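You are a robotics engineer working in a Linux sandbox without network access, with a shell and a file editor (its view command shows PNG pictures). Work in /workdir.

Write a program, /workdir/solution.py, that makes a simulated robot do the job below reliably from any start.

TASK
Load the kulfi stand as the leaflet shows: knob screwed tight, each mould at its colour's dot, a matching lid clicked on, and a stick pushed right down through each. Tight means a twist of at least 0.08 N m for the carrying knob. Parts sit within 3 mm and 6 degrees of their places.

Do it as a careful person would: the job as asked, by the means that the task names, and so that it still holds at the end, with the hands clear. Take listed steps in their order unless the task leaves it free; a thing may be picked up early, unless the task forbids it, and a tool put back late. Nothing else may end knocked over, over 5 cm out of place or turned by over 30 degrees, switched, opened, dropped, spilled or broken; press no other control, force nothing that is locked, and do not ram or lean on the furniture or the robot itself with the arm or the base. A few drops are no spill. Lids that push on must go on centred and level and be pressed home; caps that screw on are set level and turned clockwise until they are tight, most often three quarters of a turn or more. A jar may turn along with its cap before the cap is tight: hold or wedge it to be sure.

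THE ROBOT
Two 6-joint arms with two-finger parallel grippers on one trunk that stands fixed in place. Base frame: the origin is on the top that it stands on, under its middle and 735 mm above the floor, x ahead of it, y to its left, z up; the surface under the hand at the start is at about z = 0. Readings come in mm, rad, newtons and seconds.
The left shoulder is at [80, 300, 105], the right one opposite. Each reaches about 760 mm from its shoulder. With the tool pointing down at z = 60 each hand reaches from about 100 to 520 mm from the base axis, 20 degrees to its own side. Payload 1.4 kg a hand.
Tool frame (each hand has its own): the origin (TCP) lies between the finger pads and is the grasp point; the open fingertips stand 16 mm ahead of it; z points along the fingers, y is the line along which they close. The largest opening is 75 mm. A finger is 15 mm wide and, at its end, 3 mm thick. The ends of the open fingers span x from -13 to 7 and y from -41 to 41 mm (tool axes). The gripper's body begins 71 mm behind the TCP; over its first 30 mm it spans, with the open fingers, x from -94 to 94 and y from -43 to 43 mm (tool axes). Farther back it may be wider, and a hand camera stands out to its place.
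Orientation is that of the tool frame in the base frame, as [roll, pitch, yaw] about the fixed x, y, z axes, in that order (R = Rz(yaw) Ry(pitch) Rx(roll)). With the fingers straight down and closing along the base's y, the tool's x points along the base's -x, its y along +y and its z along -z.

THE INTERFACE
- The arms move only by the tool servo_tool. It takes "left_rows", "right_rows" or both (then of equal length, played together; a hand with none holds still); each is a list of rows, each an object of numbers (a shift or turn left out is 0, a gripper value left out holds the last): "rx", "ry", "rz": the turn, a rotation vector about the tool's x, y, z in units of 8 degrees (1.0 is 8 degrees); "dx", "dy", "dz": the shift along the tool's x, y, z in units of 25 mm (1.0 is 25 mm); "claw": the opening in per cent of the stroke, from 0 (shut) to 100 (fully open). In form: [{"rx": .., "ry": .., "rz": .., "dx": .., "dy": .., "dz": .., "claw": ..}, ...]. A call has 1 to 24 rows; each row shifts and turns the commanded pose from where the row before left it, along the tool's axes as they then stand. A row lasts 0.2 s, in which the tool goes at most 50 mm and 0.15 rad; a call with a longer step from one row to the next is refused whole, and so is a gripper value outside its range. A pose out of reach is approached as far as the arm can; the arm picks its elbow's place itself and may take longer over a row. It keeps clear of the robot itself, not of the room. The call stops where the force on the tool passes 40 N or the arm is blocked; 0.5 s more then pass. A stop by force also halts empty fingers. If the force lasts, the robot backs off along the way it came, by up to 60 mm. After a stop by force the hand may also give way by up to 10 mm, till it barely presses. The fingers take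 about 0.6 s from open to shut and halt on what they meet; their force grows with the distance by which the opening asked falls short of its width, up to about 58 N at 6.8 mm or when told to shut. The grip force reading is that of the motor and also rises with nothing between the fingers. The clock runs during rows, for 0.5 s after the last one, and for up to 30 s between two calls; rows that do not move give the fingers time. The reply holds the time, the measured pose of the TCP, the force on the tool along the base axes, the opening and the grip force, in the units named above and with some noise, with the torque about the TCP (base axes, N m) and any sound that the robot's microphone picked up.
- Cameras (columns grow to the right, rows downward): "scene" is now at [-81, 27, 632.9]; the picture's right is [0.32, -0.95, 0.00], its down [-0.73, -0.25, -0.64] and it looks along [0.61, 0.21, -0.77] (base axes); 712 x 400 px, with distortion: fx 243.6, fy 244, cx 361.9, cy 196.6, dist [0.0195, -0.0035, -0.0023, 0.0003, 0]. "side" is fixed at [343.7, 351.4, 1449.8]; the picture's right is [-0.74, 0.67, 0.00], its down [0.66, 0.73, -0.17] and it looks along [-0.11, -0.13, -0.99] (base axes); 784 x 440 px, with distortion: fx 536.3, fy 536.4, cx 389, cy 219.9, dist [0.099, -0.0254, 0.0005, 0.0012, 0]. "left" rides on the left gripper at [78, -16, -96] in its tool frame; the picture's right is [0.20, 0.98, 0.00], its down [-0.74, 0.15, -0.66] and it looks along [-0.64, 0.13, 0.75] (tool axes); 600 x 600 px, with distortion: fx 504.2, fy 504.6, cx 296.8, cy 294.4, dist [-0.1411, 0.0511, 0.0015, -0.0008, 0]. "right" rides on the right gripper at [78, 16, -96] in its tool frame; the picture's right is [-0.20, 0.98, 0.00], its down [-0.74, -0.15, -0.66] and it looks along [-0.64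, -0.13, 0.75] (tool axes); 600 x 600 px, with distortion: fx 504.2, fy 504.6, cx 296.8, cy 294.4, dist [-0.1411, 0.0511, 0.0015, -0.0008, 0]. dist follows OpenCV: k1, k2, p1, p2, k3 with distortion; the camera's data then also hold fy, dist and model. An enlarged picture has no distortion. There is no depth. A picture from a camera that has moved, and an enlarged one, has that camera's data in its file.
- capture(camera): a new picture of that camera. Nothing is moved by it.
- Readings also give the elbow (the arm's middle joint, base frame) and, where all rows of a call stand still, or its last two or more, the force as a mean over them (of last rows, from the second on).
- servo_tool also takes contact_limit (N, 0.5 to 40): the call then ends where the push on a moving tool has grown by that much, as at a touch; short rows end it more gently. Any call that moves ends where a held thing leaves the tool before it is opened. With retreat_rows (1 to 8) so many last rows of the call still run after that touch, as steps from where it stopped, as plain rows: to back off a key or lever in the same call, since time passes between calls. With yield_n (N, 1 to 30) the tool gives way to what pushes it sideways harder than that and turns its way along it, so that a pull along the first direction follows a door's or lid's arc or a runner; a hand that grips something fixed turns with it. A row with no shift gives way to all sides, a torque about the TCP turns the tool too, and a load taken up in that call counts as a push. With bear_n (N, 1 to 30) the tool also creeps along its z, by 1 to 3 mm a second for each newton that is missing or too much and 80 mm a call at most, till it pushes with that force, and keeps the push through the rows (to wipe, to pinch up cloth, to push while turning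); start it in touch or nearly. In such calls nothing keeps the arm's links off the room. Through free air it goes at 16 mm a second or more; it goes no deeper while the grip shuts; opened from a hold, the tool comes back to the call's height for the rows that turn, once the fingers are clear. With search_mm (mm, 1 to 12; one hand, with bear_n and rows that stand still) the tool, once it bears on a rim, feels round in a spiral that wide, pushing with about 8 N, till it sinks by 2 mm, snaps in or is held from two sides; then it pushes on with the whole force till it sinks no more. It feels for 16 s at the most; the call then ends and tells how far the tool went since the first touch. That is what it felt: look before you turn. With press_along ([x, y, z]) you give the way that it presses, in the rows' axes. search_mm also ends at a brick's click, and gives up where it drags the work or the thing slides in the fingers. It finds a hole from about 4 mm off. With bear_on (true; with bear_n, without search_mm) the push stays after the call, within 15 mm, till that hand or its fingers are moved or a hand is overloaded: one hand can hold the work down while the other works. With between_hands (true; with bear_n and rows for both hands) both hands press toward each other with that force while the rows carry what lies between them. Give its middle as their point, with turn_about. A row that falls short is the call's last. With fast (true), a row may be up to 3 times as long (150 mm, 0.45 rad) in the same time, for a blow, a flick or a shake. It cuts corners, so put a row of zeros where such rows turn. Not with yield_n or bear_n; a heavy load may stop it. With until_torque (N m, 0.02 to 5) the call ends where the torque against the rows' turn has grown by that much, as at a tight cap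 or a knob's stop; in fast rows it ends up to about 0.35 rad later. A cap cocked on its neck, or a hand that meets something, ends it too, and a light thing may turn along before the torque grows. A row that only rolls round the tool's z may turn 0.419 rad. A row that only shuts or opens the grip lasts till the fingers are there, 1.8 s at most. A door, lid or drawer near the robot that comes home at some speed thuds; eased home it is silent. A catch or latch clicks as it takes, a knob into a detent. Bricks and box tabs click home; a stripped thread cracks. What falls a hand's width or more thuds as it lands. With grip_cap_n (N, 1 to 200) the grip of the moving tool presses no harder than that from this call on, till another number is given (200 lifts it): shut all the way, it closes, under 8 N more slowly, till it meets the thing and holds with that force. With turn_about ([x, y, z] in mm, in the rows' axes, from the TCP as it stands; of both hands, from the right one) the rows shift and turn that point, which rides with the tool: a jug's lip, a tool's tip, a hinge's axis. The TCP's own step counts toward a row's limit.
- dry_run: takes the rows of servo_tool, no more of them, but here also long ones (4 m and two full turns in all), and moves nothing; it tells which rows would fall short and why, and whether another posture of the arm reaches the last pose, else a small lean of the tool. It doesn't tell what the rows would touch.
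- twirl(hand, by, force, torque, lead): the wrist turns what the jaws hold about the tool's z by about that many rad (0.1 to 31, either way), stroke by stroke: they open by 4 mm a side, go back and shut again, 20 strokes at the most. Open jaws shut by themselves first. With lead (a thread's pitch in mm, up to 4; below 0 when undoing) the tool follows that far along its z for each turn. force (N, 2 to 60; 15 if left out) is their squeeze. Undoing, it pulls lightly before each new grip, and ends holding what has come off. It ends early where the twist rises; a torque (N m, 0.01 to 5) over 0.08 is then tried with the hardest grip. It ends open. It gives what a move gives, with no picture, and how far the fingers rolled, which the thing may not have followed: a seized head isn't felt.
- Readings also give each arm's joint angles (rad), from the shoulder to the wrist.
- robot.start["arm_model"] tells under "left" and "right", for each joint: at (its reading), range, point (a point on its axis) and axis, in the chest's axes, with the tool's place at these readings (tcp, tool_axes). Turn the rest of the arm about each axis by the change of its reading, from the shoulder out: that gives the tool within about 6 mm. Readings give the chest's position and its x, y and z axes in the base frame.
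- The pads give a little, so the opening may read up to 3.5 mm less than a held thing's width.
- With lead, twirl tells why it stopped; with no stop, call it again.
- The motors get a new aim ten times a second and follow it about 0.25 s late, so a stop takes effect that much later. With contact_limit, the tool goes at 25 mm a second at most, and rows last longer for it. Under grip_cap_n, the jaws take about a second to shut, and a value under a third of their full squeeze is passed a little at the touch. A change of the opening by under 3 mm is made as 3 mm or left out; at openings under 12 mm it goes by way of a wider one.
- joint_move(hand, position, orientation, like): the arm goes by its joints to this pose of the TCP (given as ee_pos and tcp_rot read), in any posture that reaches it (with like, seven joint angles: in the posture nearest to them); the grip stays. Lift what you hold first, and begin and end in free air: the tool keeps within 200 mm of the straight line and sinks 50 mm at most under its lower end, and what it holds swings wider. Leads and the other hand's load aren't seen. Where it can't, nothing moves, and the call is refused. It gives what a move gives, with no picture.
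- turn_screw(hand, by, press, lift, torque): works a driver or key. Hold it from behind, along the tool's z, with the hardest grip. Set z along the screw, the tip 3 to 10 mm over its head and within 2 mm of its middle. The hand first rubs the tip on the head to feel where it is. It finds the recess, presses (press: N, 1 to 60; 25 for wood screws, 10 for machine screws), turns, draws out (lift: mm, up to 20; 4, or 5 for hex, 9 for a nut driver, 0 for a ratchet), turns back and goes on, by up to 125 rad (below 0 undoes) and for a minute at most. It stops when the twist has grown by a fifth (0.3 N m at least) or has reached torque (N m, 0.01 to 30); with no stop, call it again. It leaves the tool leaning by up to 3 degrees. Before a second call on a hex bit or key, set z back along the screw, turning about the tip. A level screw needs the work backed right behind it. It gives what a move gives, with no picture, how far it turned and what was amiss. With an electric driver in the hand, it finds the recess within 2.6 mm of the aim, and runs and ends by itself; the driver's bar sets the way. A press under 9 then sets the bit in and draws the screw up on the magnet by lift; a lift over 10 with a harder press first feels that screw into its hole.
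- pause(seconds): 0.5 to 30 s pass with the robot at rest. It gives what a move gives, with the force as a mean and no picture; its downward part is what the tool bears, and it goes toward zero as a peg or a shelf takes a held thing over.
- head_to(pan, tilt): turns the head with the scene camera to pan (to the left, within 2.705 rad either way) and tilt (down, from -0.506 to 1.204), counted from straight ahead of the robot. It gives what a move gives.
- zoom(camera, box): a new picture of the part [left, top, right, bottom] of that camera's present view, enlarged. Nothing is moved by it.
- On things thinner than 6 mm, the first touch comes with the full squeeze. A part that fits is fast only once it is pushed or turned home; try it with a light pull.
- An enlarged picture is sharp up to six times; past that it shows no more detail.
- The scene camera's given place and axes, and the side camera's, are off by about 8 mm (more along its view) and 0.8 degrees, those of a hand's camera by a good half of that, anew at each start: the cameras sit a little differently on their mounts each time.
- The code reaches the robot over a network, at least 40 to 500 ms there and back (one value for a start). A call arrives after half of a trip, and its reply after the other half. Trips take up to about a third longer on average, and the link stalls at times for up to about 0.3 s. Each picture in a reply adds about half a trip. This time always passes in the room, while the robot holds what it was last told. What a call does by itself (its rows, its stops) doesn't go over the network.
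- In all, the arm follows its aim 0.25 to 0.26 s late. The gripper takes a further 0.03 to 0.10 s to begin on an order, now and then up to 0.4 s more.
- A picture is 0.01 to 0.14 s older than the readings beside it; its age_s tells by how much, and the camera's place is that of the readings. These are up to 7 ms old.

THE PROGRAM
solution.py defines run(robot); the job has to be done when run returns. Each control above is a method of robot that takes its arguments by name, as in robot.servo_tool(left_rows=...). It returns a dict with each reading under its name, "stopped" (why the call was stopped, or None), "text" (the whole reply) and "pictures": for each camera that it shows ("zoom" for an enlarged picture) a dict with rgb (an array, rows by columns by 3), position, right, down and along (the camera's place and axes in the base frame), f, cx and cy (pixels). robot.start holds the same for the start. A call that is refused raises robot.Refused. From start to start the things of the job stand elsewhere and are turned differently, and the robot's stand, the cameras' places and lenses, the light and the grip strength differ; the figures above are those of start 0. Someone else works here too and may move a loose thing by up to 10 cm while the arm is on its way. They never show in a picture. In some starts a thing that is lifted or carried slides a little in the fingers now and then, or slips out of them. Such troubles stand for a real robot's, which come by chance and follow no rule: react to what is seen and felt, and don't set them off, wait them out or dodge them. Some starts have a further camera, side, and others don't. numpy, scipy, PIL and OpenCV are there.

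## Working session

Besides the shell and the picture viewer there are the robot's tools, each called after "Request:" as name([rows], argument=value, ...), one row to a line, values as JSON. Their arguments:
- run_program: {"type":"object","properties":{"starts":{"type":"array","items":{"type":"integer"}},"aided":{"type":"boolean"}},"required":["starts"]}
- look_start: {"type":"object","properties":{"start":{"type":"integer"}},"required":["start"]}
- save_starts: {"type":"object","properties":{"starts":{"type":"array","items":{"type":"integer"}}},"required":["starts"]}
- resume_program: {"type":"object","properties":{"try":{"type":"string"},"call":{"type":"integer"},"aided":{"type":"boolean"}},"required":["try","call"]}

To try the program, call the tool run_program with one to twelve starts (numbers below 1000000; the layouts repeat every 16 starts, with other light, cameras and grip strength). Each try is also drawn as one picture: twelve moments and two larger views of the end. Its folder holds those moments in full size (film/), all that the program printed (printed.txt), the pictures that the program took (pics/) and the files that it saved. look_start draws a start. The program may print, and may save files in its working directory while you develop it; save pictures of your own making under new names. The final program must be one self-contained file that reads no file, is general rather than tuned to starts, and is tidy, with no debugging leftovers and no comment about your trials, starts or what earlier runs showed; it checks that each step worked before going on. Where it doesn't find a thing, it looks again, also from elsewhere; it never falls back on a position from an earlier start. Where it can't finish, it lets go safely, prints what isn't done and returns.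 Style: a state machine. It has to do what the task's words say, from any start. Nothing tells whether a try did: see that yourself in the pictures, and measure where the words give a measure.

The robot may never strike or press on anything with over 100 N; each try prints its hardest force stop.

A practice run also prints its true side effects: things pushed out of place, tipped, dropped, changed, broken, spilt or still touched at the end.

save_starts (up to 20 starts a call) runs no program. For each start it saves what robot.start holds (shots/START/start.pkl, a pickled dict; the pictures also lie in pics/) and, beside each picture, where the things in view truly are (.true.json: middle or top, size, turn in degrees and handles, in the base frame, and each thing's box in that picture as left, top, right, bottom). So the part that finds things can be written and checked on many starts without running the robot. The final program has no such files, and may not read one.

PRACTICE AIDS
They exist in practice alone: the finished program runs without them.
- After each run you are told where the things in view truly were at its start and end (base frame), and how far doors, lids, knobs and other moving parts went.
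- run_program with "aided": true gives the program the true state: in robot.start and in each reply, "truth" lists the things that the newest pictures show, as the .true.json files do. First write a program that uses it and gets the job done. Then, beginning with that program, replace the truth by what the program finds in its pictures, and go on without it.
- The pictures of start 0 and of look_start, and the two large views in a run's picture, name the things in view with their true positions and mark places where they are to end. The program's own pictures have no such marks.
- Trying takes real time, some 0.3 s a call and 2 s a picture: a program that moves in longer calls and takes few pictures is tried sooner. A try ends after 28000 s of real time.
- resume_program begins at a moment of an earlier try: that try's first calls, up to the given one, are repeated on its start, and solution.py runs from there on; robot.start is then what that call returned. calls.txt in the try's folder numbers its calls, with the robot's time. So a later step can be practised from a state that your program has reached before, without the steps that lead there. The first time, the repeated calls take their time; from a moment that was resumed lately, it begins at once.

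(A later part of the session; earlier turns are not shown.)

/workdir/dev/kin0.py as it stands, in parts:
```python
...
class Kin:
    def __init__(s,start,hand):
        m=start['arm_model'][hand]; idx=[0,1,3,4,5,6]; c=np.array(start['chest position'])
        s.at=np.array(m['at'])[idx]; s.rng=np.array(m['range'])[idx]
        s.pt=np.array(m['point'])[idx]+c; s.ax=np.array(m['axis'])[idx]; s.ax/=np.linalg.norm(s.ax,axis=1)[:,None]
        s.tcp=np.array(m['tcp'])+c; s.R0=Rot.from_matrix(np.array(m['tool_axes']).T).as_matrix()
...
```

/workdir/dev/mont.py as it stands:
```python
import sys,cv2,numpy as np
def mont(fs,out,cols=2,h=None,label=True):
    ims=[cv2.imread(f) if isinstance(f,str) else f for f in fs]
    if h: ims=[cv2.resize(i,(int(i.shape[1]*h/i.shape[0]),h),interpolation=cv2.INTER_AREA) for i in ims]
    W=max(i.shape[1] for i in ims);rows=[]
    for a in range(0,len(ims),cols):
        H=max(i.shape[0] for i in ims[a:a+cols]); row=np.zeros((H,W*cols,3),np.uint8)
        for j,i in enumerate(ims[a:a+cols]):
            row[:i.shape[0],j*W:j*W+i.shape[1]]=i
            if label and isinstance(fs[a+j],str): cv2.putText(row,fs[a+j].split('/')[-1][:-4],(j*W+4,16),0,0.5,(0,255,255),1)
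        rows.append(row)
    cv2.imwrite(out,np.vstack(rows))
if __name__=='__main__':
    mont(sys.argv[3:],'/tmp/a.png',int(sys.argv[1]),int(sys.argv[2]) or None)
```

Request:
run_program(starts=[2,7,15], aided=true)

```text
start 2: the program ran to its end; ended at 88 s after 89 calls; force stops 0; side effects: none; picture: runs/005_start2/film.png
truly, at the start (base frame, mm): pista kulfi mould middle [262.0, 442.0, 57.0], turned -90.0 degrees; bamboo stick middle [208.0, -335.0, 70.0], turned -90.0 degrees; mango kulfi mould middle [188.0, 361.0, 57.0], turned -90.0 degrees; bamboo stick middle [278.0, -335.0, 70.0], turned -90.0 degrees; rose kulfi mould middle [337.0, 442.0, 57.0], turned -90.0 degrees; bamboo stick middle [348.0, -335.0, 70.0], turned -90.0 degrees; pista kulfi mould middle [338.0, 362.0, 57.0], turned -90.0 degrees; bamboo stick middle [228.0, -385.0, 70.0], turned -90.0 degrees; mango kulfi mould middle [187.0, 441.0, 57.0], turned -90.0 degrees; bamboo stick middle [298.0, -385.0, 70.0], turned -90.0 degrees; rose kulfi mould middle [263.0, 362.0, 57.0], turned -90.0 degrees; bamboo stick middle [368.0, -385.0, 70.0], turned -90.0 degrees; carrying knob middle [373.0, -70.0, 29.0], turned -90.0 degrees; mould lid middle [264.0, 187.0, 21.0], turned -90.0 degrees; mould lid middle [342.0, 272.0, 21.0], turned -90.0 degrees; mould lid middle [184.0, 271.0, 21.0], turned -90.0 degrees
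truly, at the end (base frame, mm): pista kulfi mould middle [262.0, 442.0, 57.0], turned -90.0 degrees; bamboo stick middle [208.0, -335.0, 70.0], turned -90.0 degrees; mango kulfi mould middle [188.0, 361.0, 57.0], turned -90.0 degrees; bamboo stick middle [278.0, -335.0, 70.0], turned -90.0 degrees; rose kulfi mould middle [337.0, 442.0, 57.0], turned -90.0 degrees; bamboo stick middle [348.0, -335.0, 70.0], turned -90.0 degrees; pista kulfi mould middle [338.0, 362.0, 57.0], turned -90.0 degrees; bamboo stick middle [228.0, -385.0, 70.0], turned -90.0 degrees; mango kulfi mould middle [187.0, 441.0, 57.0], turned -90.0 degrees; bamboo stick middle [298.0, -385.0, 70.0], turned -90.0 degrees; rose kulfi mould middle [263.0, 362.0, 57.0], turned -90.0 degrees; bamboo stick middle [368.0, -385.0, 70.0], turned -90.0 degrees; carrying knob middle [373.0, -70.0, 29.0], turned -90.0 degrees; mould lid middle [264.0, 187.0, 21.0], turned -90.0 degrees; mould lid middle [342.0, 272.0, 21.0], turned -90.0 degrees; mould lid middle [184.0, 271.0, 21.0], turned -90.0 degrees
 ] 60 30
go t 28.9 [231.3, -207.1, 169.9] [3.14, 0.141, -2.618] [-1.1, -2.4, 0.1] 75.0 [0.497, -0.239, 0.0, 1.84, 1.398, 1.564, -0.024] None
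go t 34.4 [301.2, -217.0, 161.4] [-3.14, 0.082, -1.05] [-3.7, -0.3, -3.6] 75.0 [0.45, -0.07, 0.0, 1.737, 1.48, 1.489, -1.641] None
go t 40.9 [200.5, -398.1, 170.2] [-3.14, 0.257, 2.454] [1.6, 0.0, 1.7] 75.0 [-0.609, -0.428, 0.0, 1.963, 1.351, 1.592, 0.077] None
go t 42.2 [273.1, 297.5, 159.6] [-3.138, 0.096, 3.14] [1.9, 0.6, 1.9] 75.0 [0.009, -0.136, 0.0, 1.803, 1.379, 1.569, 0.007] None
go t 43.8 [240.1, 329.5, 161.8] [3.14, -0.005, -2.618] [2.1, -0.8, 1.6] 75.0 [-0.232, -0.168, 0.0, 1.834, 1.482, 1.571, 0.293] None
go t 46.8 [234.3, 400.6, 159.9] [3.14, -0.007, -3.136] [6.5, 0.0, 3.7] 75.0 [-0.431, -0.108, 0.0, 1.791, 1.464, 1.574, -0.426] None
go t 48.6 [192.9, 400.8, 171.3] [3.136, 0.26, 3.14] [1.6, -0.3, 2.0] 75.0 [-0.646, -0.436, 0.0, 1.96, 1.405, 1.419, -0.632] None
go t 52.1 [210.1, 357.2, 169.6] [-3.129, 0.262, -2.447] [0.3, 1.3, 1.3] 75.0 [-0.374, -0.475, 0.0, 1.991, 1.372, 1.641, 0.311] None
go t 54.0 [243.2, 385.7, 158.8] [3.133, 0.007, -2.442] [-6.8, -2.0, -4.8] 75.0 [-0.478, -0.101, 0.0, 1.785, 1.452, 1.581, 0.223] None
go t 56.8 [259.3, 378.3, 160.6] [3.141, -0.002, -1.747] [0.9, 0.0, 0.2] 75.0 [-0.532, -0.113, 0.0, 1.791, 1.464, 1.571, 0.862] None
go t 63.3 [240.2, 414.4, 160.3] [-3.14, 0.0, 2.628] [0.8, 0.8, 0.9] 75.0 [-0.401, -0.12, 0.0, 1.799, 1.466, 1.569, -0.915] None
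go t 67.6 [235.5, 232.2, 141.6] [-3.138, -0.001, 3.134] [1.4, 0.6, 0.7] 75.0 [0.298, -0.159, 0.0, 1.906, 1.395, 1.567, 0.291] None
go t 69.8 [239.0, 243.8, 140.2] [-3.14, -0.004, 2.629] [-3.6, 1.2, -3.3] 75.0 [0.344, -0.154, 0.0, 1.908, 1.391, 1.569, -0.169] None
go t 72.1 [191.3, 274.5, 150.8] [3.135, 0.347, 2.607] [0.6, -2.0, 0.9] 75.0 [0.159, -0.668, 0.0, 2.157, 1.326, 1.452, -0.354] None
go t 74.5 [249.3, 252.8, 138.7] [-3.141, 0.014, 2.095] [-2.1, 2.2, -2.4] 75.0 [0.377, -0.178, 0.0, 1.93, 1.377, 1.562, -0.668] None
go t 79.4 [240.7, 219.4, 140.1] [3.131, 0.0, -2.635] [5.0, 0.0, 2.6] 75.0 [0.269, -0.164, 0.0, 1.916, 1.396, 1.578, 0.775] None
go t 81.4 [207.2, 232.2, 101.8] [-3.14, 0.169, -3.124] [3.4, -0.3, 1.3] 75.0 [0.393, -0.421, 0.0, 2.231, 1.175, 1.635, 0.405] None
go t 82.9 [200.4, 249.3, 157.5] [3.136, 0.178, 3.142] [-0.3, -1.6, -1.5] 75.0 [0.321, -0.45, 0.0, 2.025, 1.4, 1.632, 0.318] None
go t 87.7 [151.4, 478.3, 161.3] [-3.138, 0.171, -2.098] [1.7, -0.5, 2.3] 75.0 [-1.096, -0.251, 0.0, 1.883, 1.339, 1.559, -0.051] None

start 7: the program ran to its end; ended at 105 s after 89 calls; force stops 0; side effects: none; picture: runs/005_start7/film.png
truly, at the start (base frame, mm): pista kulfi mould middle [280.0, 454.0, 57.0], turned -90.0 degrees; bamboo stick middle [208.0, -335.0, 70.0], turned -90.0 degrees; mango kulfi mould middle [205.0, 375.0, 57.0], turned -90.0 degrees; bamboo stick middle [278.0, -335.0, 70.0], turned -90.0 degrees; rose kulfi mould middle [355.0, 454.0, 57.0], turned -90.0 degrees; bamboo stick middle [348.0, -335.0, 70.0], turned -90.0 degrees; pista kulfi mould middle [355.0, 374.0, 57.0], turned -90.0 degrees; bamboo stick middle [228.0, -385.0, 70.0], turned -90.0 degrees; mango kulfi mould middle [205.0, 455.0, 57.0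], turned -90.0 degrees; bamboo stick middle [298.0, -385.0, 70.0], turned -90.0 degrees; rose kulfi mould middle [280.0, 374.0, 57.0], turned -90.0 degrees; carrying knob middle [373.0, -70.0, 29.0], turned -90.0 degrees; mould lid middle [279.0, 199.0, 21.0], turned -90.0 degrees; mould lid middle [358.0, 284.0, 21.0], turned -90.0 degrees; mould lid middle [200.0, 285.0, 21.0], turned -90.0 degrees; mould lid middle [358.0, 199.0, 21.0], turned -90.0 degrees
truly, at the end (base frame, mm): pista kulfi mould middle [280.0, 454.0, 57.0], turned -90.0 degrees; bamboo stick middle [208.0, -335.0, 70.0], turned -90.0 degrees; mango kulfi mould middle [205.0, 375.0, 57.0], turned -90.0 degrees; bamboo stick middle [278.0, -335.0, 70.0], turned -90.0 degrees; rose kulfi mould middle [355.0, 454.0, 57.0], turned -90.0 degrees; bamboo stick middle [348.0, -335.0, 70.0], turned -90.0 degrees; pista kulfi mould middle [355.0, 374.0, 57.0], turned -90.0 degrees; bamboo stick middle [228.0, -385.0, 70.0], turned -90.0 degrees; mango kulfi mould middle [205.0, 455.0, 57.0], turned -90.0 degrees; bamboo stick middle [298.0, -385.0, 70.0], turned -90.0 degrees; rose kulfi mould middle [280.0, 374.0, 57.0], turned -90.0 degrees; bamboo stick middle [368.0, -385.0, 70.0], turned -90.0 degrees; carrying knob middle [373.0, -70.0, 29.0], turned -90.0 degrees; mould lid middle [279.0, 199.0, 21.0], turned -90.0 degrees; mould lid middle [358.0, 284.0, 21.0], turned -90.0 degrees; mould lid middle [200.0, 285.0, 21.0], turned -90.0 degrees
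 t 35.7 [231.2, -206.5, 169.4] [-3.142, 0.136, -2.615] [-1.7, -2.3, -2.3] 74.9 [0.503, -0.232, 0.0, 1.836, 1.401, 1.567, -0.024] None
go t 41.8 [300.0, -217.9, 160.3] [-3.137, 0.08, -1.052] [-0.6, 0.7, -0.1] 74.9 [0.45, -0.079, 0.0, 1.749, 1.473, 1.491, -1.641] None
go t 48.8 [201.1, -398.3, 170.4] [-3.14, 0.255, 2.452] [-1.0, -0.4, -1.2] 74.9 [-0.607, -0.424, 0.0, 1.962, 1.351, 1.593, 0.08] None
go t 50.3 [272.1, 297.0, 160.0] [3.141, 0.091, 3.14] [3.9, 0.6, 1.8] 74.9 [0.012, -0.134, 0.0, 1.799, 1.386, 1.573, 0.012] None
go t 52.6 [255.7, 341.0, 159.5] [3.141, 0.002, -2.621] [-1.7, -1.3, -1.3] 74.9 [-0.26, -0.108, 0.0, 1.791, 1.457, 1.573, 0.258] None
go t 56.1 [252.3, 413.0, 159.0] [-3.14, -0.01, -3.136] [-2.0, -0.7, 0.3] 74.9 [-0.445, -0.023, 0.0, 1.714, 1.459, 1.574, -0.44] None
go t 58.5 [210.1, 415.6, 170.0] [-3.136, 0.255, -3.138] [2.4, 0.6, 2.2] 74.9 [-0.658, -0.344, 0.0, 1.911, 1.374, 1.412, -0.639] None
go t 62.5 [228.3, 369.4, 171.6] [-3.136, 0.265, -2.447] [0.5, 1.2, 0.4] 74.9 [-0.394, -0.394, 0.0, 1.939, 1.342, 1.642, 0.291] None
go t 65.0 [260.5, 398.3, 158.9] [3.137, 0.014, -2.44] [-6.2, -2.4, -6.1] 74.9 [-0.49, -0.028, 0.0, 1.716, 1.44, 1.58, 0.211] None
go t 68.3 [276.1, 391.4, 160.0] [3.141, -0.004, -1.754] [1.3, 0.1, 1.7] 74.9 [-0.543, -0.031, 0.0, 1.717, 1.457, 1.567, 0.845] None
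go t 75.7 [257.8, 426.4, 160.5] [-3.136, 0.0, 2.639] [4.9, 1.1, 4.0] 74.9 [-0.421, -0.04, 0.0, 1.723, 1.463, 1.567, -0.923] None
go t 80.4 [252.4, 244.0, 140.3] [-3.141, -0.007, 3.128] [6.3, 1.4, 4.2] 74.9 [0.234, -0.103, 0.0, 1.864, 1.388, 1.569, 0.22] None
go t 83.2 [257.3, 257.3, 139.5] [-3.142, 0.002, 2.63] [-5.2, -0.4, -3.1] 74.9 [0.265, -0.106, 0.0, 1.869, 1.377, 1.569, -0.244] None
go t 86.1 [206.8, 285.7, 150.2] [3.133, 0.344, 2.606] [0.3, 0.5, 0.1] 74.9 [0.059, -0.609, 0.0, 2.136, 1.302, 1.422, -0.452] None
go t 88.8 [268.0, 265.2, 138.6] [3.14, 0.012, 2.094] [-1.4, -0.2, -0.6] 74.9 [0.302, -0.126, 0.0, 1.888, 1.368, 1.564, -0.745] None
go t 94.3 [258.1, 232.3, 141.3] [3.138, 0.002, -2.623] [0.9, 0.1, 0.7] 74.9 [0.194, -0.117, 0.0, 1.871, 1.389, 1.574, 0.712] None
go t 96.7 [225.5, 244.8, 100.7] [-3.138, 0.166, -3.131] [5.2, -2.1, 3.6] 74.9 [0.291, -0.367, 0.0, 2.203, 1.147, 1.618, 0.298] None
go t 98.8 [199.5, 249.3, 159.1] [-3.138, 0.174, 3.135] [-0.3, 0.5, -3.7] 74.9 [0.318, -0.45, 0.0, 2.018, 1.407, 1.62, 0.305] None
go t 103.7 [148.2, 478.2, 161.9] [3.14, 0.181, -2.093] [0.3, -2.3, -2.1] 74.9 [-1.107, -0.264, 0.0, 1.89, 1.335, 1.562, -0.056] None

start 15: the program ran to its end; ended at 106 s after 89 calls; force stops 0; side effects: none; picture: runs/005_start15/film.png
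truly, at the start (base frame, mm): pista kulfi mould middle [276.0, 455.0, 57.0], turned -88.0 degrees; bamboo stick middle [208.0, -335.0, 70.0], turned -90.0 degrees; mango kulfi mould middle [204.0, 372.0, 57.0], turned -88.0 degrees; bamboo stick middle [278.0, -335.0, 70.0], turned -90.0 degrees; rose kulfi mould middle [351.0, 458.0, 57.0], turned -88.0 degrees; bamboo stick middle [348.0, -335.0, 70.0], turned -90.0 degrees; pista kulfi mould middle [354.0, 378.0, 57.0], turned -88.0 degrees; bamboo stick middle [228.0, -385.0, 70.0], turned -90.0 degrees; mango kulfi mould middle [202.0, 452.0, 57.0], turned -88.0 degrees; bamboo stick middle [298.0, -385.0, 70.0], turned -90.0 degrees; rose kulfi mould middle [279.0, 375.0, 57.0], turned -88.0 degrees; carrying knob middle [373.0, -70.0, 29.0], turned -90.0 degrees; mould lid middle [286.0, 200.0, 21.0], turned -88.0 degrees; mould lid middle [361.0, 288.0, 21.0], turned -88.0 degrees; mould lid middle [204.0, 282.0, 21.0], turned -88.0 degrees; mould lid middle [364.0, 203.0, 21.0], turned -88.0 degrees
truly, at the end (base frame, mm): pista kulfi mould middle [276.0, 455.0, 57.0], turned -88.0 degrees; bamboo stick middle [208.0, -335.0, 70.0], turned -90.0 degrees; mango kulfi mould middle [204.0, 372.0, 57.0], turned -88.0 degrees; bamboo stick middle [278.0, -335.0, 70.0], turned -90.0 degrees; rose kulfi mould middle [351.0, 458.0, 57.0], turned -88.0 degrees; bamboo stick middle [348.0, -335.0, 70.0], turned -90.0 degrees; pista kulfi mould middle [354.0, 378.0, 57.0], turned -88.0 degrees; bamboo stick middle [228.0, -385.0, 70.0], turned -90.0 degrees; mango kulfi mould middle [202.0, 452.0, 57.0], turned -88.0 degrees; bamboo stick middle [298.0, -385.0, 70.0], turned -90.0 degrees; rose kulfi mould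 middle [279.0, 375.0, 57.0], turned -88.0 degrees; bamboo stick middle [368.0, -385.0, 70.0], turned -90.0 degrees; carrying knob middle [373.0, -70.0, 29.0], turned -90.0 degrees; mould lid middle [286.0, 200.0, 21.0], turned -88.0 degrees; mould lid middle [361.0, 288.0, 21.0], turned -88.0 degrees; mould lid middle [204.0, 282.0, 21.0], turned -88.0 degrees
 t 35.9 [231.4, -206.8, 166.8] [3.14, 0.135, -2.613] [-1.7, -0.7, -1.8] 75.0 [0.499, -0.232, 0.0, 1.848, 1.391, 1.566, -0.03] None
go t 42.0 [299.4, -218.4, 161.8] [-3.133, 0.079, -1.06] [-2.1, 0.9, -1.6] 75.0 [0.45, -0.084, 0.0, 1.749, 1.473, 1.491, -1.632] None
go t 49.1 [202.5, -398.6, 169.3] [3.14, 0.253, 2.454] [1.1, -0.2, 0.8] 75.0 [-0.607, -0.419, 0.0, 1.962, 1.347, 1.588, 0.079] None
go t 50.6 [272.6, 297.2, 160.2] [-3.136, 0.089, -3.141] [3.2, -1.5, -1.2] 75.0 [0.009, -0.133, 0.0, 1.798, 1.386, 1.567, 0.009] None
go t 52.9 [253.6, 341.8, 158.9] [3.138, 0.005, -2.625] [-2.2, -1.0, -0.9] 75.0 [-0.265, -0.117, 0.0, 1.799, 1.454, 1.574, 0.251] None
go t 56.5 [251.3, 414.5, 160.5] [-3.14, -0.01, -3.131] [-2.2, -2.7, -2.1] 75.0 [-0.452, -0.023, 0.0, 1.709, 1.466, 1.574, -0.443] None
go t 58.8 [208.7, 416.3, 169.9] [3.133, 0.255, 3.14] [2.5, 1.6, 4.3] 75.0 [-0.656, -0.353, 0.0, 1.918, 1.37, 1.422, -0.642] None
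go t 63.0 [224.8, 369.4, 170.5] [-3.126, 0.262, -2.445] [0.8, 2.3, 1.7] 75.0 [-0.41, -0.407, 0.0, 1.951, 1.342, 1.63, 0.276] None
go t 65.5 [257.6, 400.8, 160.1] [3.133, 0.009, -2.437] [-1.7, -2.0, -2.6] 75.0 [-0.504, -0.026, 0.0, 1.71, 1.45, 1.581, 0.201] None
go t 68.8 [274.2, 389.8, 159.1] [3.142, -0.005, -1.753] [1.8, 1.9, -1.8] 75.0 [-0.543, -0.04, 0.0, 1.73, 1.456, 1.567, 0.846] None
go t 76.1 [255.4, 428.4, 160.1] [-3.139, 0.005, 2.635] [0.0, 1.0, 0.3] 75.0 [-0.433, -0.051, 0.0, 1.735, 1.456, 1.566, -0.939] None
go t 80.8 [251.9, 243.8, 139.8] [-3.141, -0.004, 3.133] [2.0, -0.3, 1.2] 75.0 [0.234, -0.108, 0.0, 1.871, 1.384, 1.569, 0.225] None
go t 83.5 [255.9, 257.1, 140.0] [3.138, -0.002, 2.627] [0.3, 0.6, 0.8] 75.0 [0.271, -0.11, 0.0, 1.871, 1.381, 1.574, -0.244] None
go t 86.5 [204.7, 289.4, 151.3] [3.136, 0.347, 2.611] [1.3, -2.4, 2.1] 75.0 [0.028, -0.618, 0.0, 2.135, 1.314, 1.412, -0.476] None
go t 89.4 [264.6, 264.5, 137.2] [-3.135, 0.007, 2.098] [-3.3, 3.2, -4.7] 75.0 [0.307, -0.129, 0.0, 1.897, 1.372, 1.562, -0.738] None
go t 95.0 [256.2, 231.9, 139.4] [-3.138, 0.0, -2.632] [-0.8, 1.3, -1.8] 75.0 [0.195, -0.126, 0.0, 1.887, 1.379, 1.569, 0.705] None
go t 97.5 [222.9, 244.1, 100.6] [-3.139, 0.173, -3.128] [5.4, 0.5, 4.1] 75.0 [0.3, -0.38, 0.0, 2.211, 1.147, 1.623, 0.311] None
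go t 99.7 [199.5, 250.7, 158.9] [3.14, 0.174, -3.141] [2.0, -1.1, 0.8] 75.0 [0.312, -0.452, 0.0, 2.019, 1.408, 1.627, 0.307] None
go t 104.7 [151.9, 477.5, 159.5] [3.14, 0.168, -2.101] [1.2, -2.2, -0.5] 75.0 [-1.087, -0.251, 0.0, 1.892, 1.333, 1.564, -0.047] None
```

```bash
cd /workdir; ls runs; ls runs/005*; grep skip runs/005*/printed.txt; python3 dev/mont.py 5 300 $(ls runs/005*/pics/*zoom.png | awk 'NR%2==1' | head -30)
```

```text
002_start8
003_start2
004_start2
005_start15
005_start2
005_start7
runs/005_start15:
calls.txt
data.pkl
film
film.png
pics
printed.txt
solution.py

runs/005_start2:
calls.txt
data.pkl
film
film.png
pics
printed.txt
solution.py

runs/005_start7:
calls.txt
data.pkl
film
film.png
pics
printed.txt
solution.py
runs/005_start15/printed.txt:skip right [ 148. -180.  185.] 0 30
runs/005_start15/printed.txt:skip right [ 213.         -292.58330249  185.        ] 60 30
runs/005_start2/printed.txt:skip right [ 148. -180.  185.] 0 30
runs/005_start2/printed.txt:skip right [ 213.         -292.58330249  185.        ] 60 30
runs/005_start7/printed.txt:skip right [ 148. -180.  185.] 0 30
runs/005_start7/printed.txt:skip right [ 213.         -292.58330249  185.        ] 60 30
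```

View /tmp/a.png

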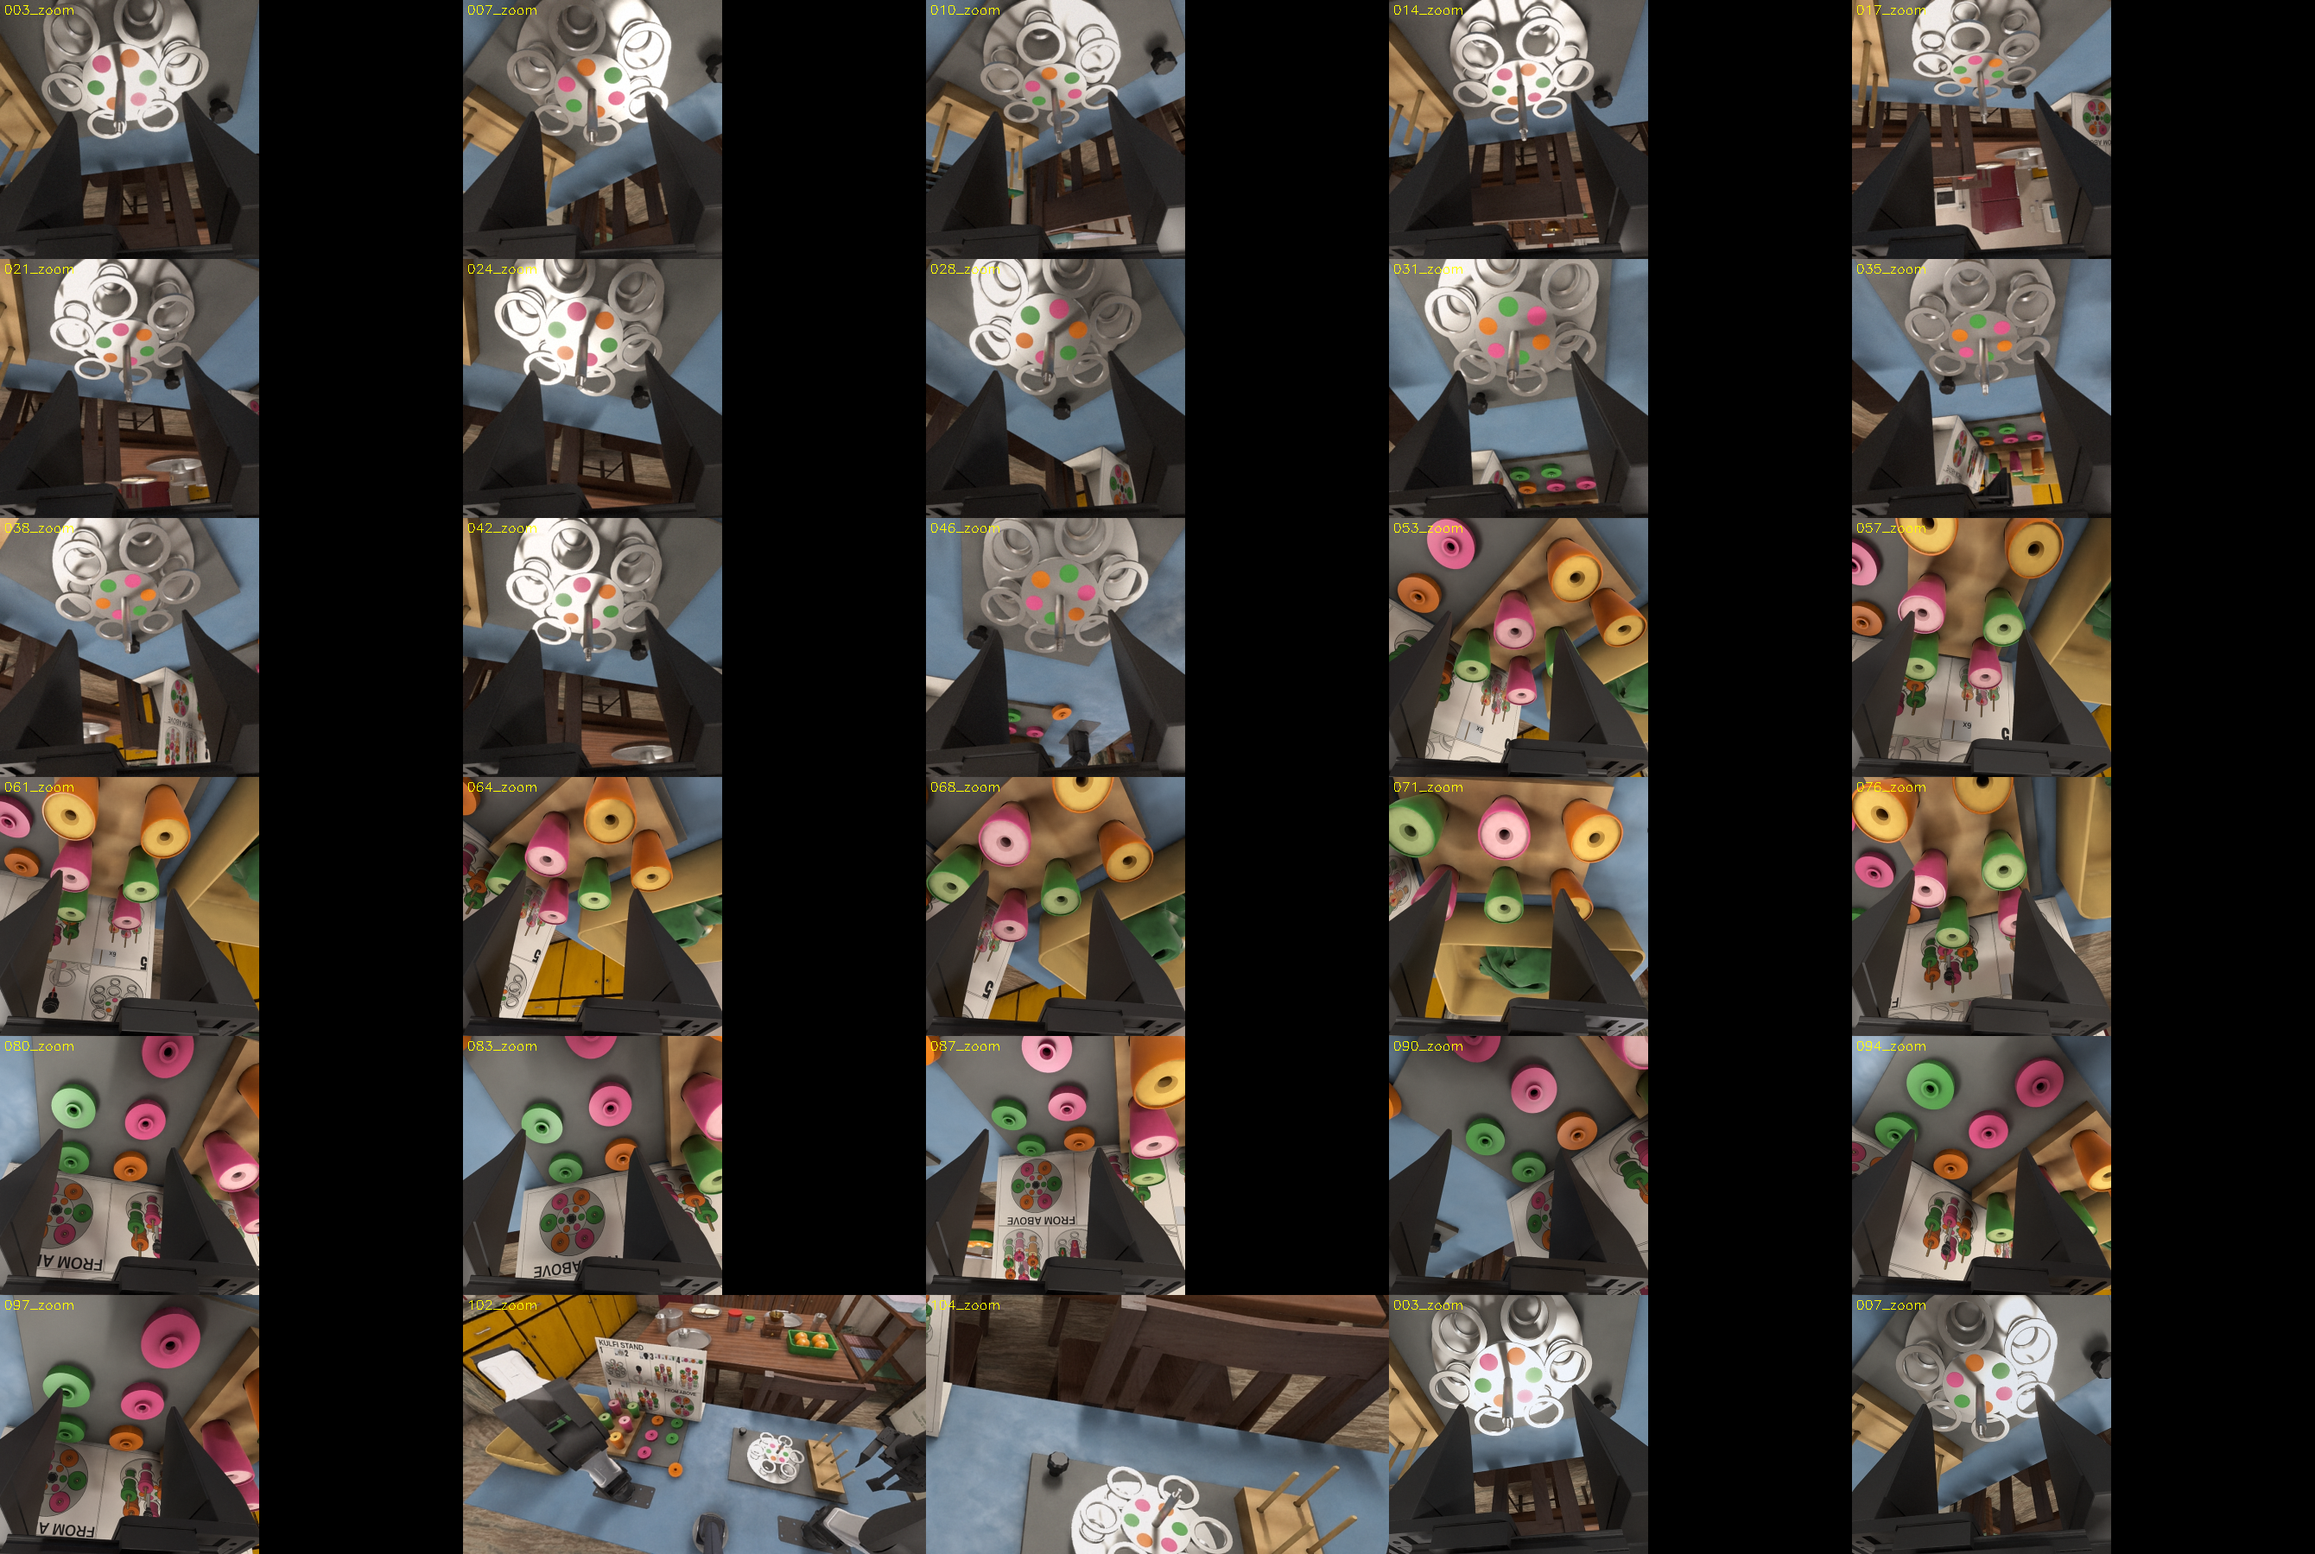

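```bash
cd /workdir; P=runs/005_start15/pics; python3 dev/mont.py 2 0 $P/022_zoom.png $P/036_zoom.png $P/069_zoom.png $P/098_zoom.png
```

```text
(no output)
```

View /tmp/a.png

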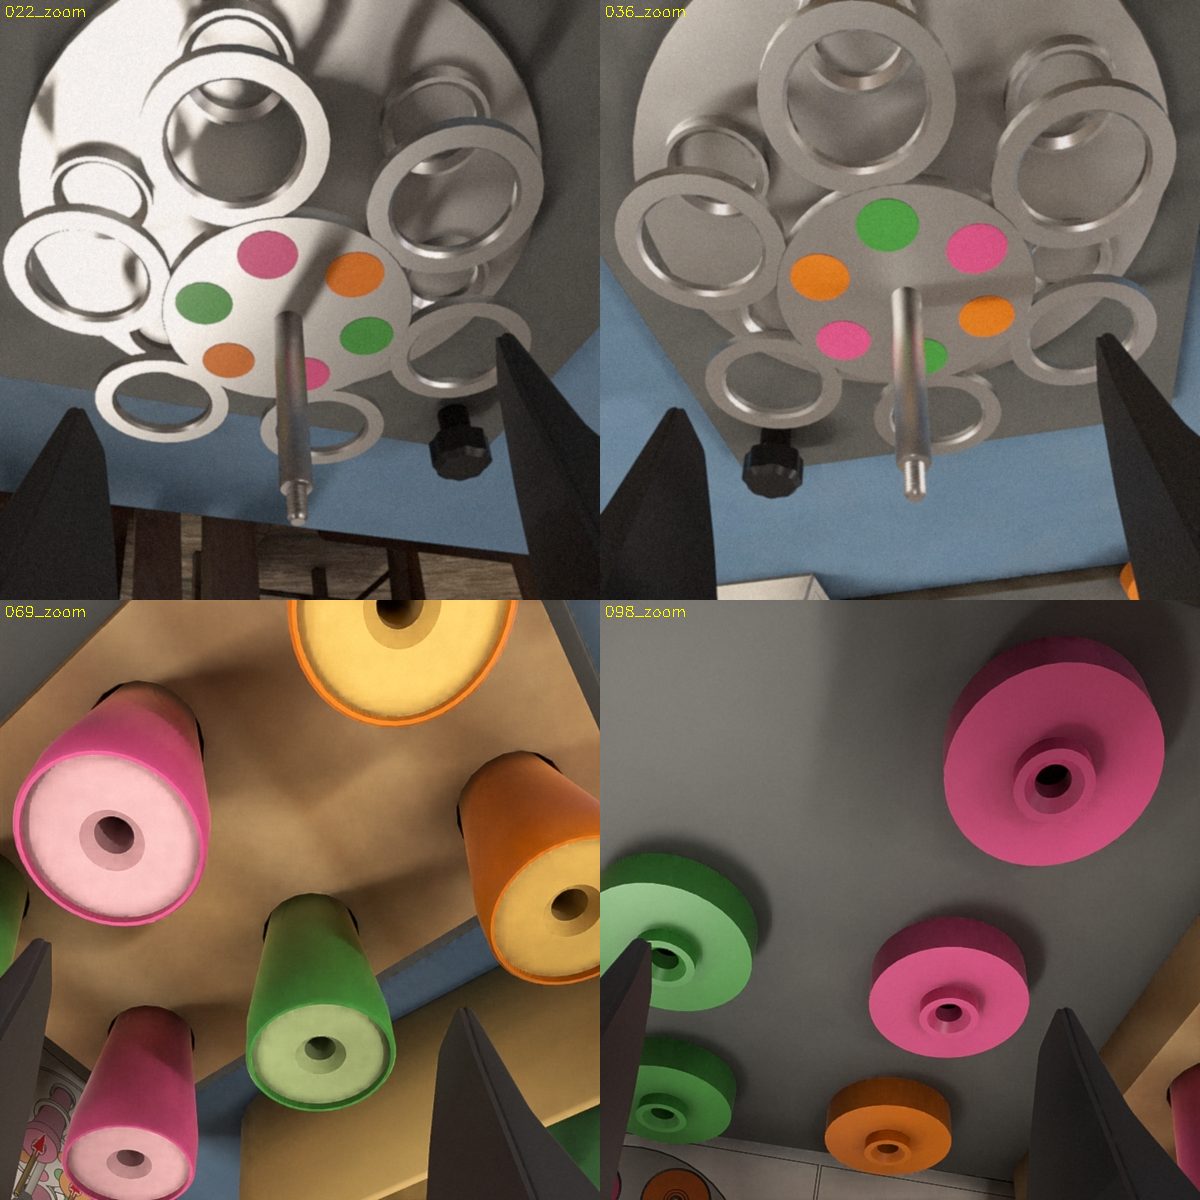

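```bash
cd /workdir/dev; cat > vis0.py <<'EOF'
import numpy as np, cv2, pickle
from scipy.spatial.transform import Rotation as Rot
from scipy.optimize import least_squares
class View:
    def __init__(s,pic):
        s.rgb=np.asarray(pic['rgb']); s.img=cv2.GaussianBlur(np.sqrt(s.rgb.astype(np.float32)/255)*255,(0,0),0.8)
        s.f=pic['f']; s.c=np.array([pic['cx'],pic['cy']])
        s.R=Rot.from_matrix(np.c_[pic['right'],pic['down'],pic['along']]).as_matrix(); s.t=np.array(pic['position'],float)
        s.R0=s.R.copy(); s.t0=s.t.copy()
    def proj(s,P,R=None,t=None):
        q=(np.asarray(P)-(s.t if t is None else t))@(s.R if R is None else R)
        return q[...,:2]/q[...,2:3]*s.f+s.c
    def ray(s,uv):
        uv=np.asarray(uv,float); d=np.concatenate([(uv-s.c)/s.f,np.ones(uv.shape[:-1]+(1,))],-1)@s.R.T
        return d/np.linalg.norm(d,axis=-1,keepdims=True)
    def onz(s,uv,z):
        d=s.ray(uv); return s.t+d*((z-s.t[2])/d[...,2:3])
    def edges(s,uv,n,rng):
        o=np.arange(-rng-1,rng+1.01,0.5)
        X=(uv[:,None,:]+n[:,None,:]*o[None,:,None]).astype(np.float32)
        prof=cv2.remap(s.img,X[...,0],X[...,1],cv2.INTER_LINEAR,borderMode=cv2.BORDER_REPLICATE)
        g=np.linalg.norm(prof[:,2:]-prof[:,:-2],axis=2); o=o[1:-1]
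        pk=(g[:,1:-1]>=g[:,2:])&(g[:,1:-1]>g[:,:-2])
        sc=np.where(pk,np.sqrt(g[:,1:-1])*np.exp(-0.5*(o[1:-1]/rng)**2),0); k=sc.argmax(1)+1; i=np.arange(len(uv))
        a,b,c=g[i,k-1],g[i,k],g[i,k+1]
        d=o[k]+0.25*(a-c)/np.minimum(a-2*b+c,-1e-6)
        h,w=s.img.shape[:2]
        ok=(sc.max(1)>0)&(uv[:,0]>2)&(uv[:,1]>2)&(uv[:,0]<w-3)&(uv[:,1]<h-3)
        return np.where(ok,d,0),np.where(ok,b,0)
def circ(c,r,n=48,a=None):
    a=np.arange(n)*2*np.pi/n if a is None else a
    return np.asarray(c)+r*np.c_[np.cos(a),np.sin(a),0*a], np.c_[-np.sin(a),np.cos(a),0*a]
def colours(rgb):
    hsv=cv2.cvtColor(cv2.GaussianBlur(rgb,(0,0),1.0),cv2.COLOR_RGB2HSV_FULL).astype(np.float32)
    H=hsv[...,0]*360/256;S=hsv[...,1]/255;V=hsv[...,2]/255
    return {'pink':(H>300)&(H<352)&(S>0.2)&(V>0.15),'orange':(H>12)&(H<40)&(S>0.4)&(V>0.2),'green':(H>85)&(H<150)&(S>0.18)&(V>0.12)}
def solve(fun,x,views_pts,ranges,show=False):
    # fun(x)-> list of (view,R,t,P,T)
    for rng in ranges:
        L=fun(x); tg=[]
        for v,R,t,P,T in L:
            uv=v.proj(P,R,t); d=v.proj(P+T*0.05,R,t)-uv; n=np.c_[d[:,1],-d[:,0]]; n/=np.linalg.norm(n,axis=1)[:,None]
            o,g=v.edges(uv,n,rng); tg.append((uv+n*o[:,None],n,np.clip((g-2)/6,0,1)))
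        def res(x): return np.concatenate([((v.proj(P,R,t)-u)*n).sum(1)*w for (v,R,t,P,T),(u,n,w) in zip(fun(x),tg)])
        for it in range(3):
            r=res(x); J=np.array([(res(x+e*1e-3)-r)/1e-3 for e in np.eye(len(x))]).T
            W=1/(1+(r/max(0.4,rng/4))**2)
            x=x-np.linalg.solve(J.T@(J*W[:,None])+1e-4*np.eye(len(x)),J.T@(W*r))
    r=res(x); w=np.concatenate([t[2] for t in tg])
    return x,np.mean((np.abs(r)<1)&(w>0.5))
def draw(v,Ps,R=None,t=None,s=1):
    im=cv2.resize(v.rgb[...,::-1].copy(),None,fx=s,fy=s)
    for P in Ps:
        for u in v.proj(P,R,t):
            if np.abs(u).max()<5000: cv2.circle(im,(int((u[0]*s+(s-1)/2)*16),int((u[1]*s+(s-1)/2)*16)),14,(0,0,255),-1,cv2.LINE_AA,4)
    return im
EOF
cat > g1.py <<'EOF'
from vis0 import *; from mont import mont
import sys
out={}
for run in ('2','7','15'):
    D=pickle.load(open(f'../runs/005_start{run}/data.pkl','rb'))
    knob=[t for t in D['start']['truth'] if 'knob' in t['name']][0]['centre']; C=np.array([knob[0]-95,knob[1]-110,0.])
    V=[]
    for l in [l for l in D['log'] if l['hand']=='right'][1::2]:
        v=View(l['pic']); v.read=l['read']; pts=[]
        for ci,(c,m) in enumerate(colours(v.rgb).items()):
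            n,lab,st,ce=cv2.connectedComponentsWithStats(m.astype(np.uint8))
            for i in range(1,n):
                if st[i,4]<900 or st[i,4]>6000 or st[i,4]<0.68*st[i,2]*st[i,3]: continue
                P=v.onz(ce[i],55)
                if np.linalg.norm(P[:2]-C[:2])<60: pts.append((ci,ce[i],P))
        if not V: print(run,[(p[0],np.round(p[2][:2]-C[:2])) for p in pts])
        v.pts=pts; V.append(v)
    print([len(v.pts) for v in V])
    out[run]=(V,C)
pickle.dump(out,open('g1.pkl','wb'))
EOF
python3 g1.py
```

```text
2 [(0, array([-17., -30.])), (0, array([34.,  1.])), (1, array([-17.,   0.])), (1, array([ 34., -32.])), (2, array([ 8., 16.])), (2, array([  9., -44.]))]
[6, 5, 5, 5, 5, 5, 6, 6, 6, 5, 6, 5, 6]
7 [(0, array([-22., -20.])), (0, array([30.,  9.])), (1, array([-21.,   9.])), (1, array([ 28., -24.])), (2, array([ 5., 25.])), (2, array([  3., -35.]))]
[6, 5, 5, 6, 5, 5, 6, 6, 6, 5, 6, 5, 6]
15 [(0, array([-18., -27.])), (0, array([33.,  4.])), (1, array([-19.,   3.])), (1, array([ 32., -29.])), (2, array([ 7., 19.])), (2, array([  8., -41.]))]
[6, 6, 5, 6, 5, 5, 6, 6, 6, 5, 6, 6, 6]
```

```bash
cd /workdir/dev; cat > g2.py <<'EOF'
from vis0 import *; from mont import mont
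out=pickle.load(open('g1.pkl','rb'))
ang=np.radians(30+60*np.arange(6)); col=[0,2,1,0,2,1]; U=np.c_[np.cos(ang),np.sin(ang),0*ang]
def cam(v,x): return Rot.from_rotvec(x[:3]/200).as_matrix()@v.R, v.t+x[3:6]
ZD=55
for run,(V,C) in out.items():
    dots=C+U*30+[0,0,ZD]
    for v in V:
        m=np.mean([p[2] for p in v.pts],0)-dots.mean(0)
        idx=[min([k for k in range(6) if col[k]==p[0]],key=lambda k:np.linalg.norm(dots[k]+m-p[2])) for p in v.pts]
        uv=np.array([p[1] for p in v.pts])
        s=least_squares(lambda x:np.r_[(v.proj(dots[idx],*cam(v,x))-uv).ravel(),x*0.01],np.zeros(6),loss='soft_l1')
        v.R,v.t=cam(v,s.x)
        def fun(x):
            cs=[circ(d,x[6]) for d in dots]; return [(v,*cam(v,x),np.vstack([c[0] for c in cs]),np.vstack([c[1] for c in cs]))]
        x,q=solve(fun,np.r_[np.zeros(6),9],None,(5,3,2,2)); v.R,v.t=cam(v,x)
        dR=np.degrees(Rot.from_matrix(v.R@v.R0.T).as_rotvec())
        print(run,np.round(x[6],2),round(q,2),np.round(dR,2),np.round(v.t-v.t0,1),np.round(v.read['right_joint angles'],2))
pickle.dump(out,open('g2.pkl','wb'))
EOF
python3 g2.py
```

```text
2 9.78 0.93 [ 1.08 -0.84 -0.53] [-12.4  11.7   0.2] [ 0.47 -0.02  0.    1.7   1.45  1.57  0.47]
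2 9.8 0.92 [ 0.89 -0.79 -0.26] [-11.2  13.7   1.5] [ 0.44 -0.04  0.    1.73  1.46  1.57  0.96]
2 9.83 0.93 [ 0.96 -0.28 -0.48] [-14.2  16.2   1.1] [ 0.82 -0.2   0.    1.78  1.49  1.82  1.34]
2 9.8 0.97 [ 0.99 -0.5  -0.19] [-17.1  13.1  -0.1] [ 0.72 -0.36  0.    1.9   1.41  1.76  0.71]
2 9.87 0.93 [ 1.33 -1.29  0.11] [-19.6   6.3  -1.9] [ 0.46 -0.84  0.    2.09  1.37  1.54 -0.05]
2 9.83 0.91 [ 1.16 -0.74 -0.32] [-15.8   8.1  -1. ] [ 0.49 -0.43  0.    1.95  1.37  1.55 -0.04]
2 9.79 0.93 [ 1.15 -0.81 -0.54] [-12.3   9.6  -0.6] [ 0.51 -0.02  0.    1.7   1.44  1.57 -0.02]
2 9.81 0.92 [ 1.3  -0.64 -0.61] [-11.6   7.4  -0.9] [ 0.54 -0.01  0.    1.7   1.46  1.57 -0.51]
2 9.82 0.92 [ 1.43 -0.49 -0.58] [-9.9  5.9 -1.2] [ 0.57 -0.04  0.    1.72  1.46  1.57 -0.99]
2 9.84 0.93 [ 1.07 -0.86 -0.23] [-8.5  3.8 -0.3] [ 0.19 -0.18  0.    1.76  1.5   1.31 -1.38]
2 9.83 0.96 [ 1.26 -0.9  -0.36] [-13.    4.3  -1.6] [ 0.28 -0.35  0.    1.89  1.42  1.39 -0.75]
2 9.81 0.92 [ 1.15 -0.72 -0.42] [-14.4   8.9  -0.6] [ 0.5  -0.24  0.    1.84  1.4   1.56 -0.02]
2 9.82 0.97 [ 1.23 -0.67 -0.34] [-7.1  5.9 -0. ] [ 0.45 -0.07  0.    1.74  1.48  1.49 -1.64]
7 9.76 0.93 [-1.77 -1.04  1.11] [-10.   10.2  -0. ] [ 0.47 -0.02  0.    1.7   1.46  1.57  0.47]
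7 9.77 0.92 [-1.92 -0.8   1.41] [-11.2  13.   -1.2] [ 0.44 -0.04  0.    1.74  1.46  1.57  0.96]
7 9.79 0.93 [-2.26 -1.23  1.03] [-13.8  14.5  -3.7] [ 0.8  -0.2   0.    1.78  1.49  1.82  1.32]
7 9.78 0.97 [-2.23 -1.32  1.12] [-14.4  10.4  -2.2] [ 0.72 -0.35  0.    1.89  1.42  1.75  0.7 ]
7 9.81 0.93 [-1.71 -1.64  0.42] [-15.3   3.1  -1.6] [ 0.45 -0.85  0.    2.09  1.37  1.54 -0.06]
7 9.78 0.92 [-1.89 -1.14  0.84] [-11.6   5.4   0.5] [ 0.49 -0.44  0.    1.96  1.36  1.56 -0.03]
7 9.76 0.92 [-1.78 -1.11  1.16] [-8.2  8.6  1.9] [ 0.5  -0.01  0.    1.69  1.46  1.57 -0.02]
7 9.77 0.93 [-1.52 -1.16  1.13] [-6.1  7.2  4. ] [ 0.54 -0.01  0.    1.7   1.46  1.57 -0.5 ]
7 9.77 0.92 [-1.46 -1.16  1.12] [-4.   8.   5.3] [ 0.57 -0.04  0.    1.73  1.46  1.57 -1.  ]
7 9.77 0.94 [-1.52 -0.51  1.27] [-2.6  4.3  5.2] [ 0.19 -0.19  0.    1.77  1.51  1.31 -1.38]
7 9.77 0.97 [-1.61 -0.86  1.07] [-8.2  3.6  3.4] [ 0.28 -0.35  0.    1.89  1.41  1.38 -0.75]
7 9.76 0.92 [-1.84 -1.06  0.96] [-10.5   6.9   1.7] [ 0.5  -0.23  0.    1.84  1.4   1.57 -0.02]
7 9.78 0.96 [-1.41 -0.91  1.34] [-1.   9.8  6.1] [ 0.45 -0.08  0.    1.75  1.47  1.49 -1.64]
15 9.72 0.92 [-0.76 -1.31 -0.79] [-11.4  15.1  -3.8] [ 0.47 -0.01  0.    1.7   1.45  1.58  0.47]
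15 9.74 0.92 [-0.9  -1.1  -0.47] [-9.9 16.4 -3.8] [ 0.44 -0.04  0.    1.73  1.46  1.57  0.97]
15 9.75 0.92 [-0.33 -1.16 -0.81] [-11.3  17.9  -3.4] [ 0.81 -0.19  0.    1.78  1.49  1.82  1.32]
15 9.74 0.96 [-0.48 -1.32 -0.74] [-14.7  15.4  -3.7] [ 0.71 -0.37  0.    1.9   1.41  1.75  0.7 ]
15 9.77 0.94 [ 0.01 -1.7  -1.07] [-19.4   9.   -3.9] [ 0.48 -0.83  0.    2.09  1.37  1.55 -0.03]
15 9.73 0.93 [-0.48 -1.34 -1.02] [-15.7  11.2  -3.4] [ 0.49 -0.44  0.    1.96  1.36  1.56 -0.03]
15 9.73 0.94 [-0.64 -1.44 -0.78] [-12.9  12.7  -3.1] [ 0.51 -0.01  0.    1.69  1.45  1.57 -0.03]
15 9.73 0.92 [-0.34 -1.58 -0.79] [-13.3  10.   -2.6] [ 0.54 -0.01  0.    1.69  1.46  1.57 -0.5 ]
15 9.75 0.93 [-0.16 -1.58 -0.76] [-12.6   7.7  -1.2] [ 0.57 -0.04  0.    1.73  1.46  1.57 -1.  ]
15 9.71 0.92 [-0.75 -1.03 -0.61] [-11.5   5.1   0.1] [ 0.19 -0.18  0.    1.77  1.5   1.32 -1.38]
15 9.74 0.95 [-0.54 -1.24 -0.92] [-15.3   7.   -1.5] [ 0.28 -0.35  0.    1.88  1.42  1.38 -0.75]
15 9.73 0.94 [-0.56 -1.34 -0.89] [-14.5  12.1  -3.1] [ 0.5  -0.23  0.    1.85  1.39  1.57 -0.03]
15 9.74 0.97 [-0.24 -1.33 -0.61] [-9.6  6.2  0.6] [ 0.45 -0.08  0.    1.75  1.47  1.49 -1.63]
```

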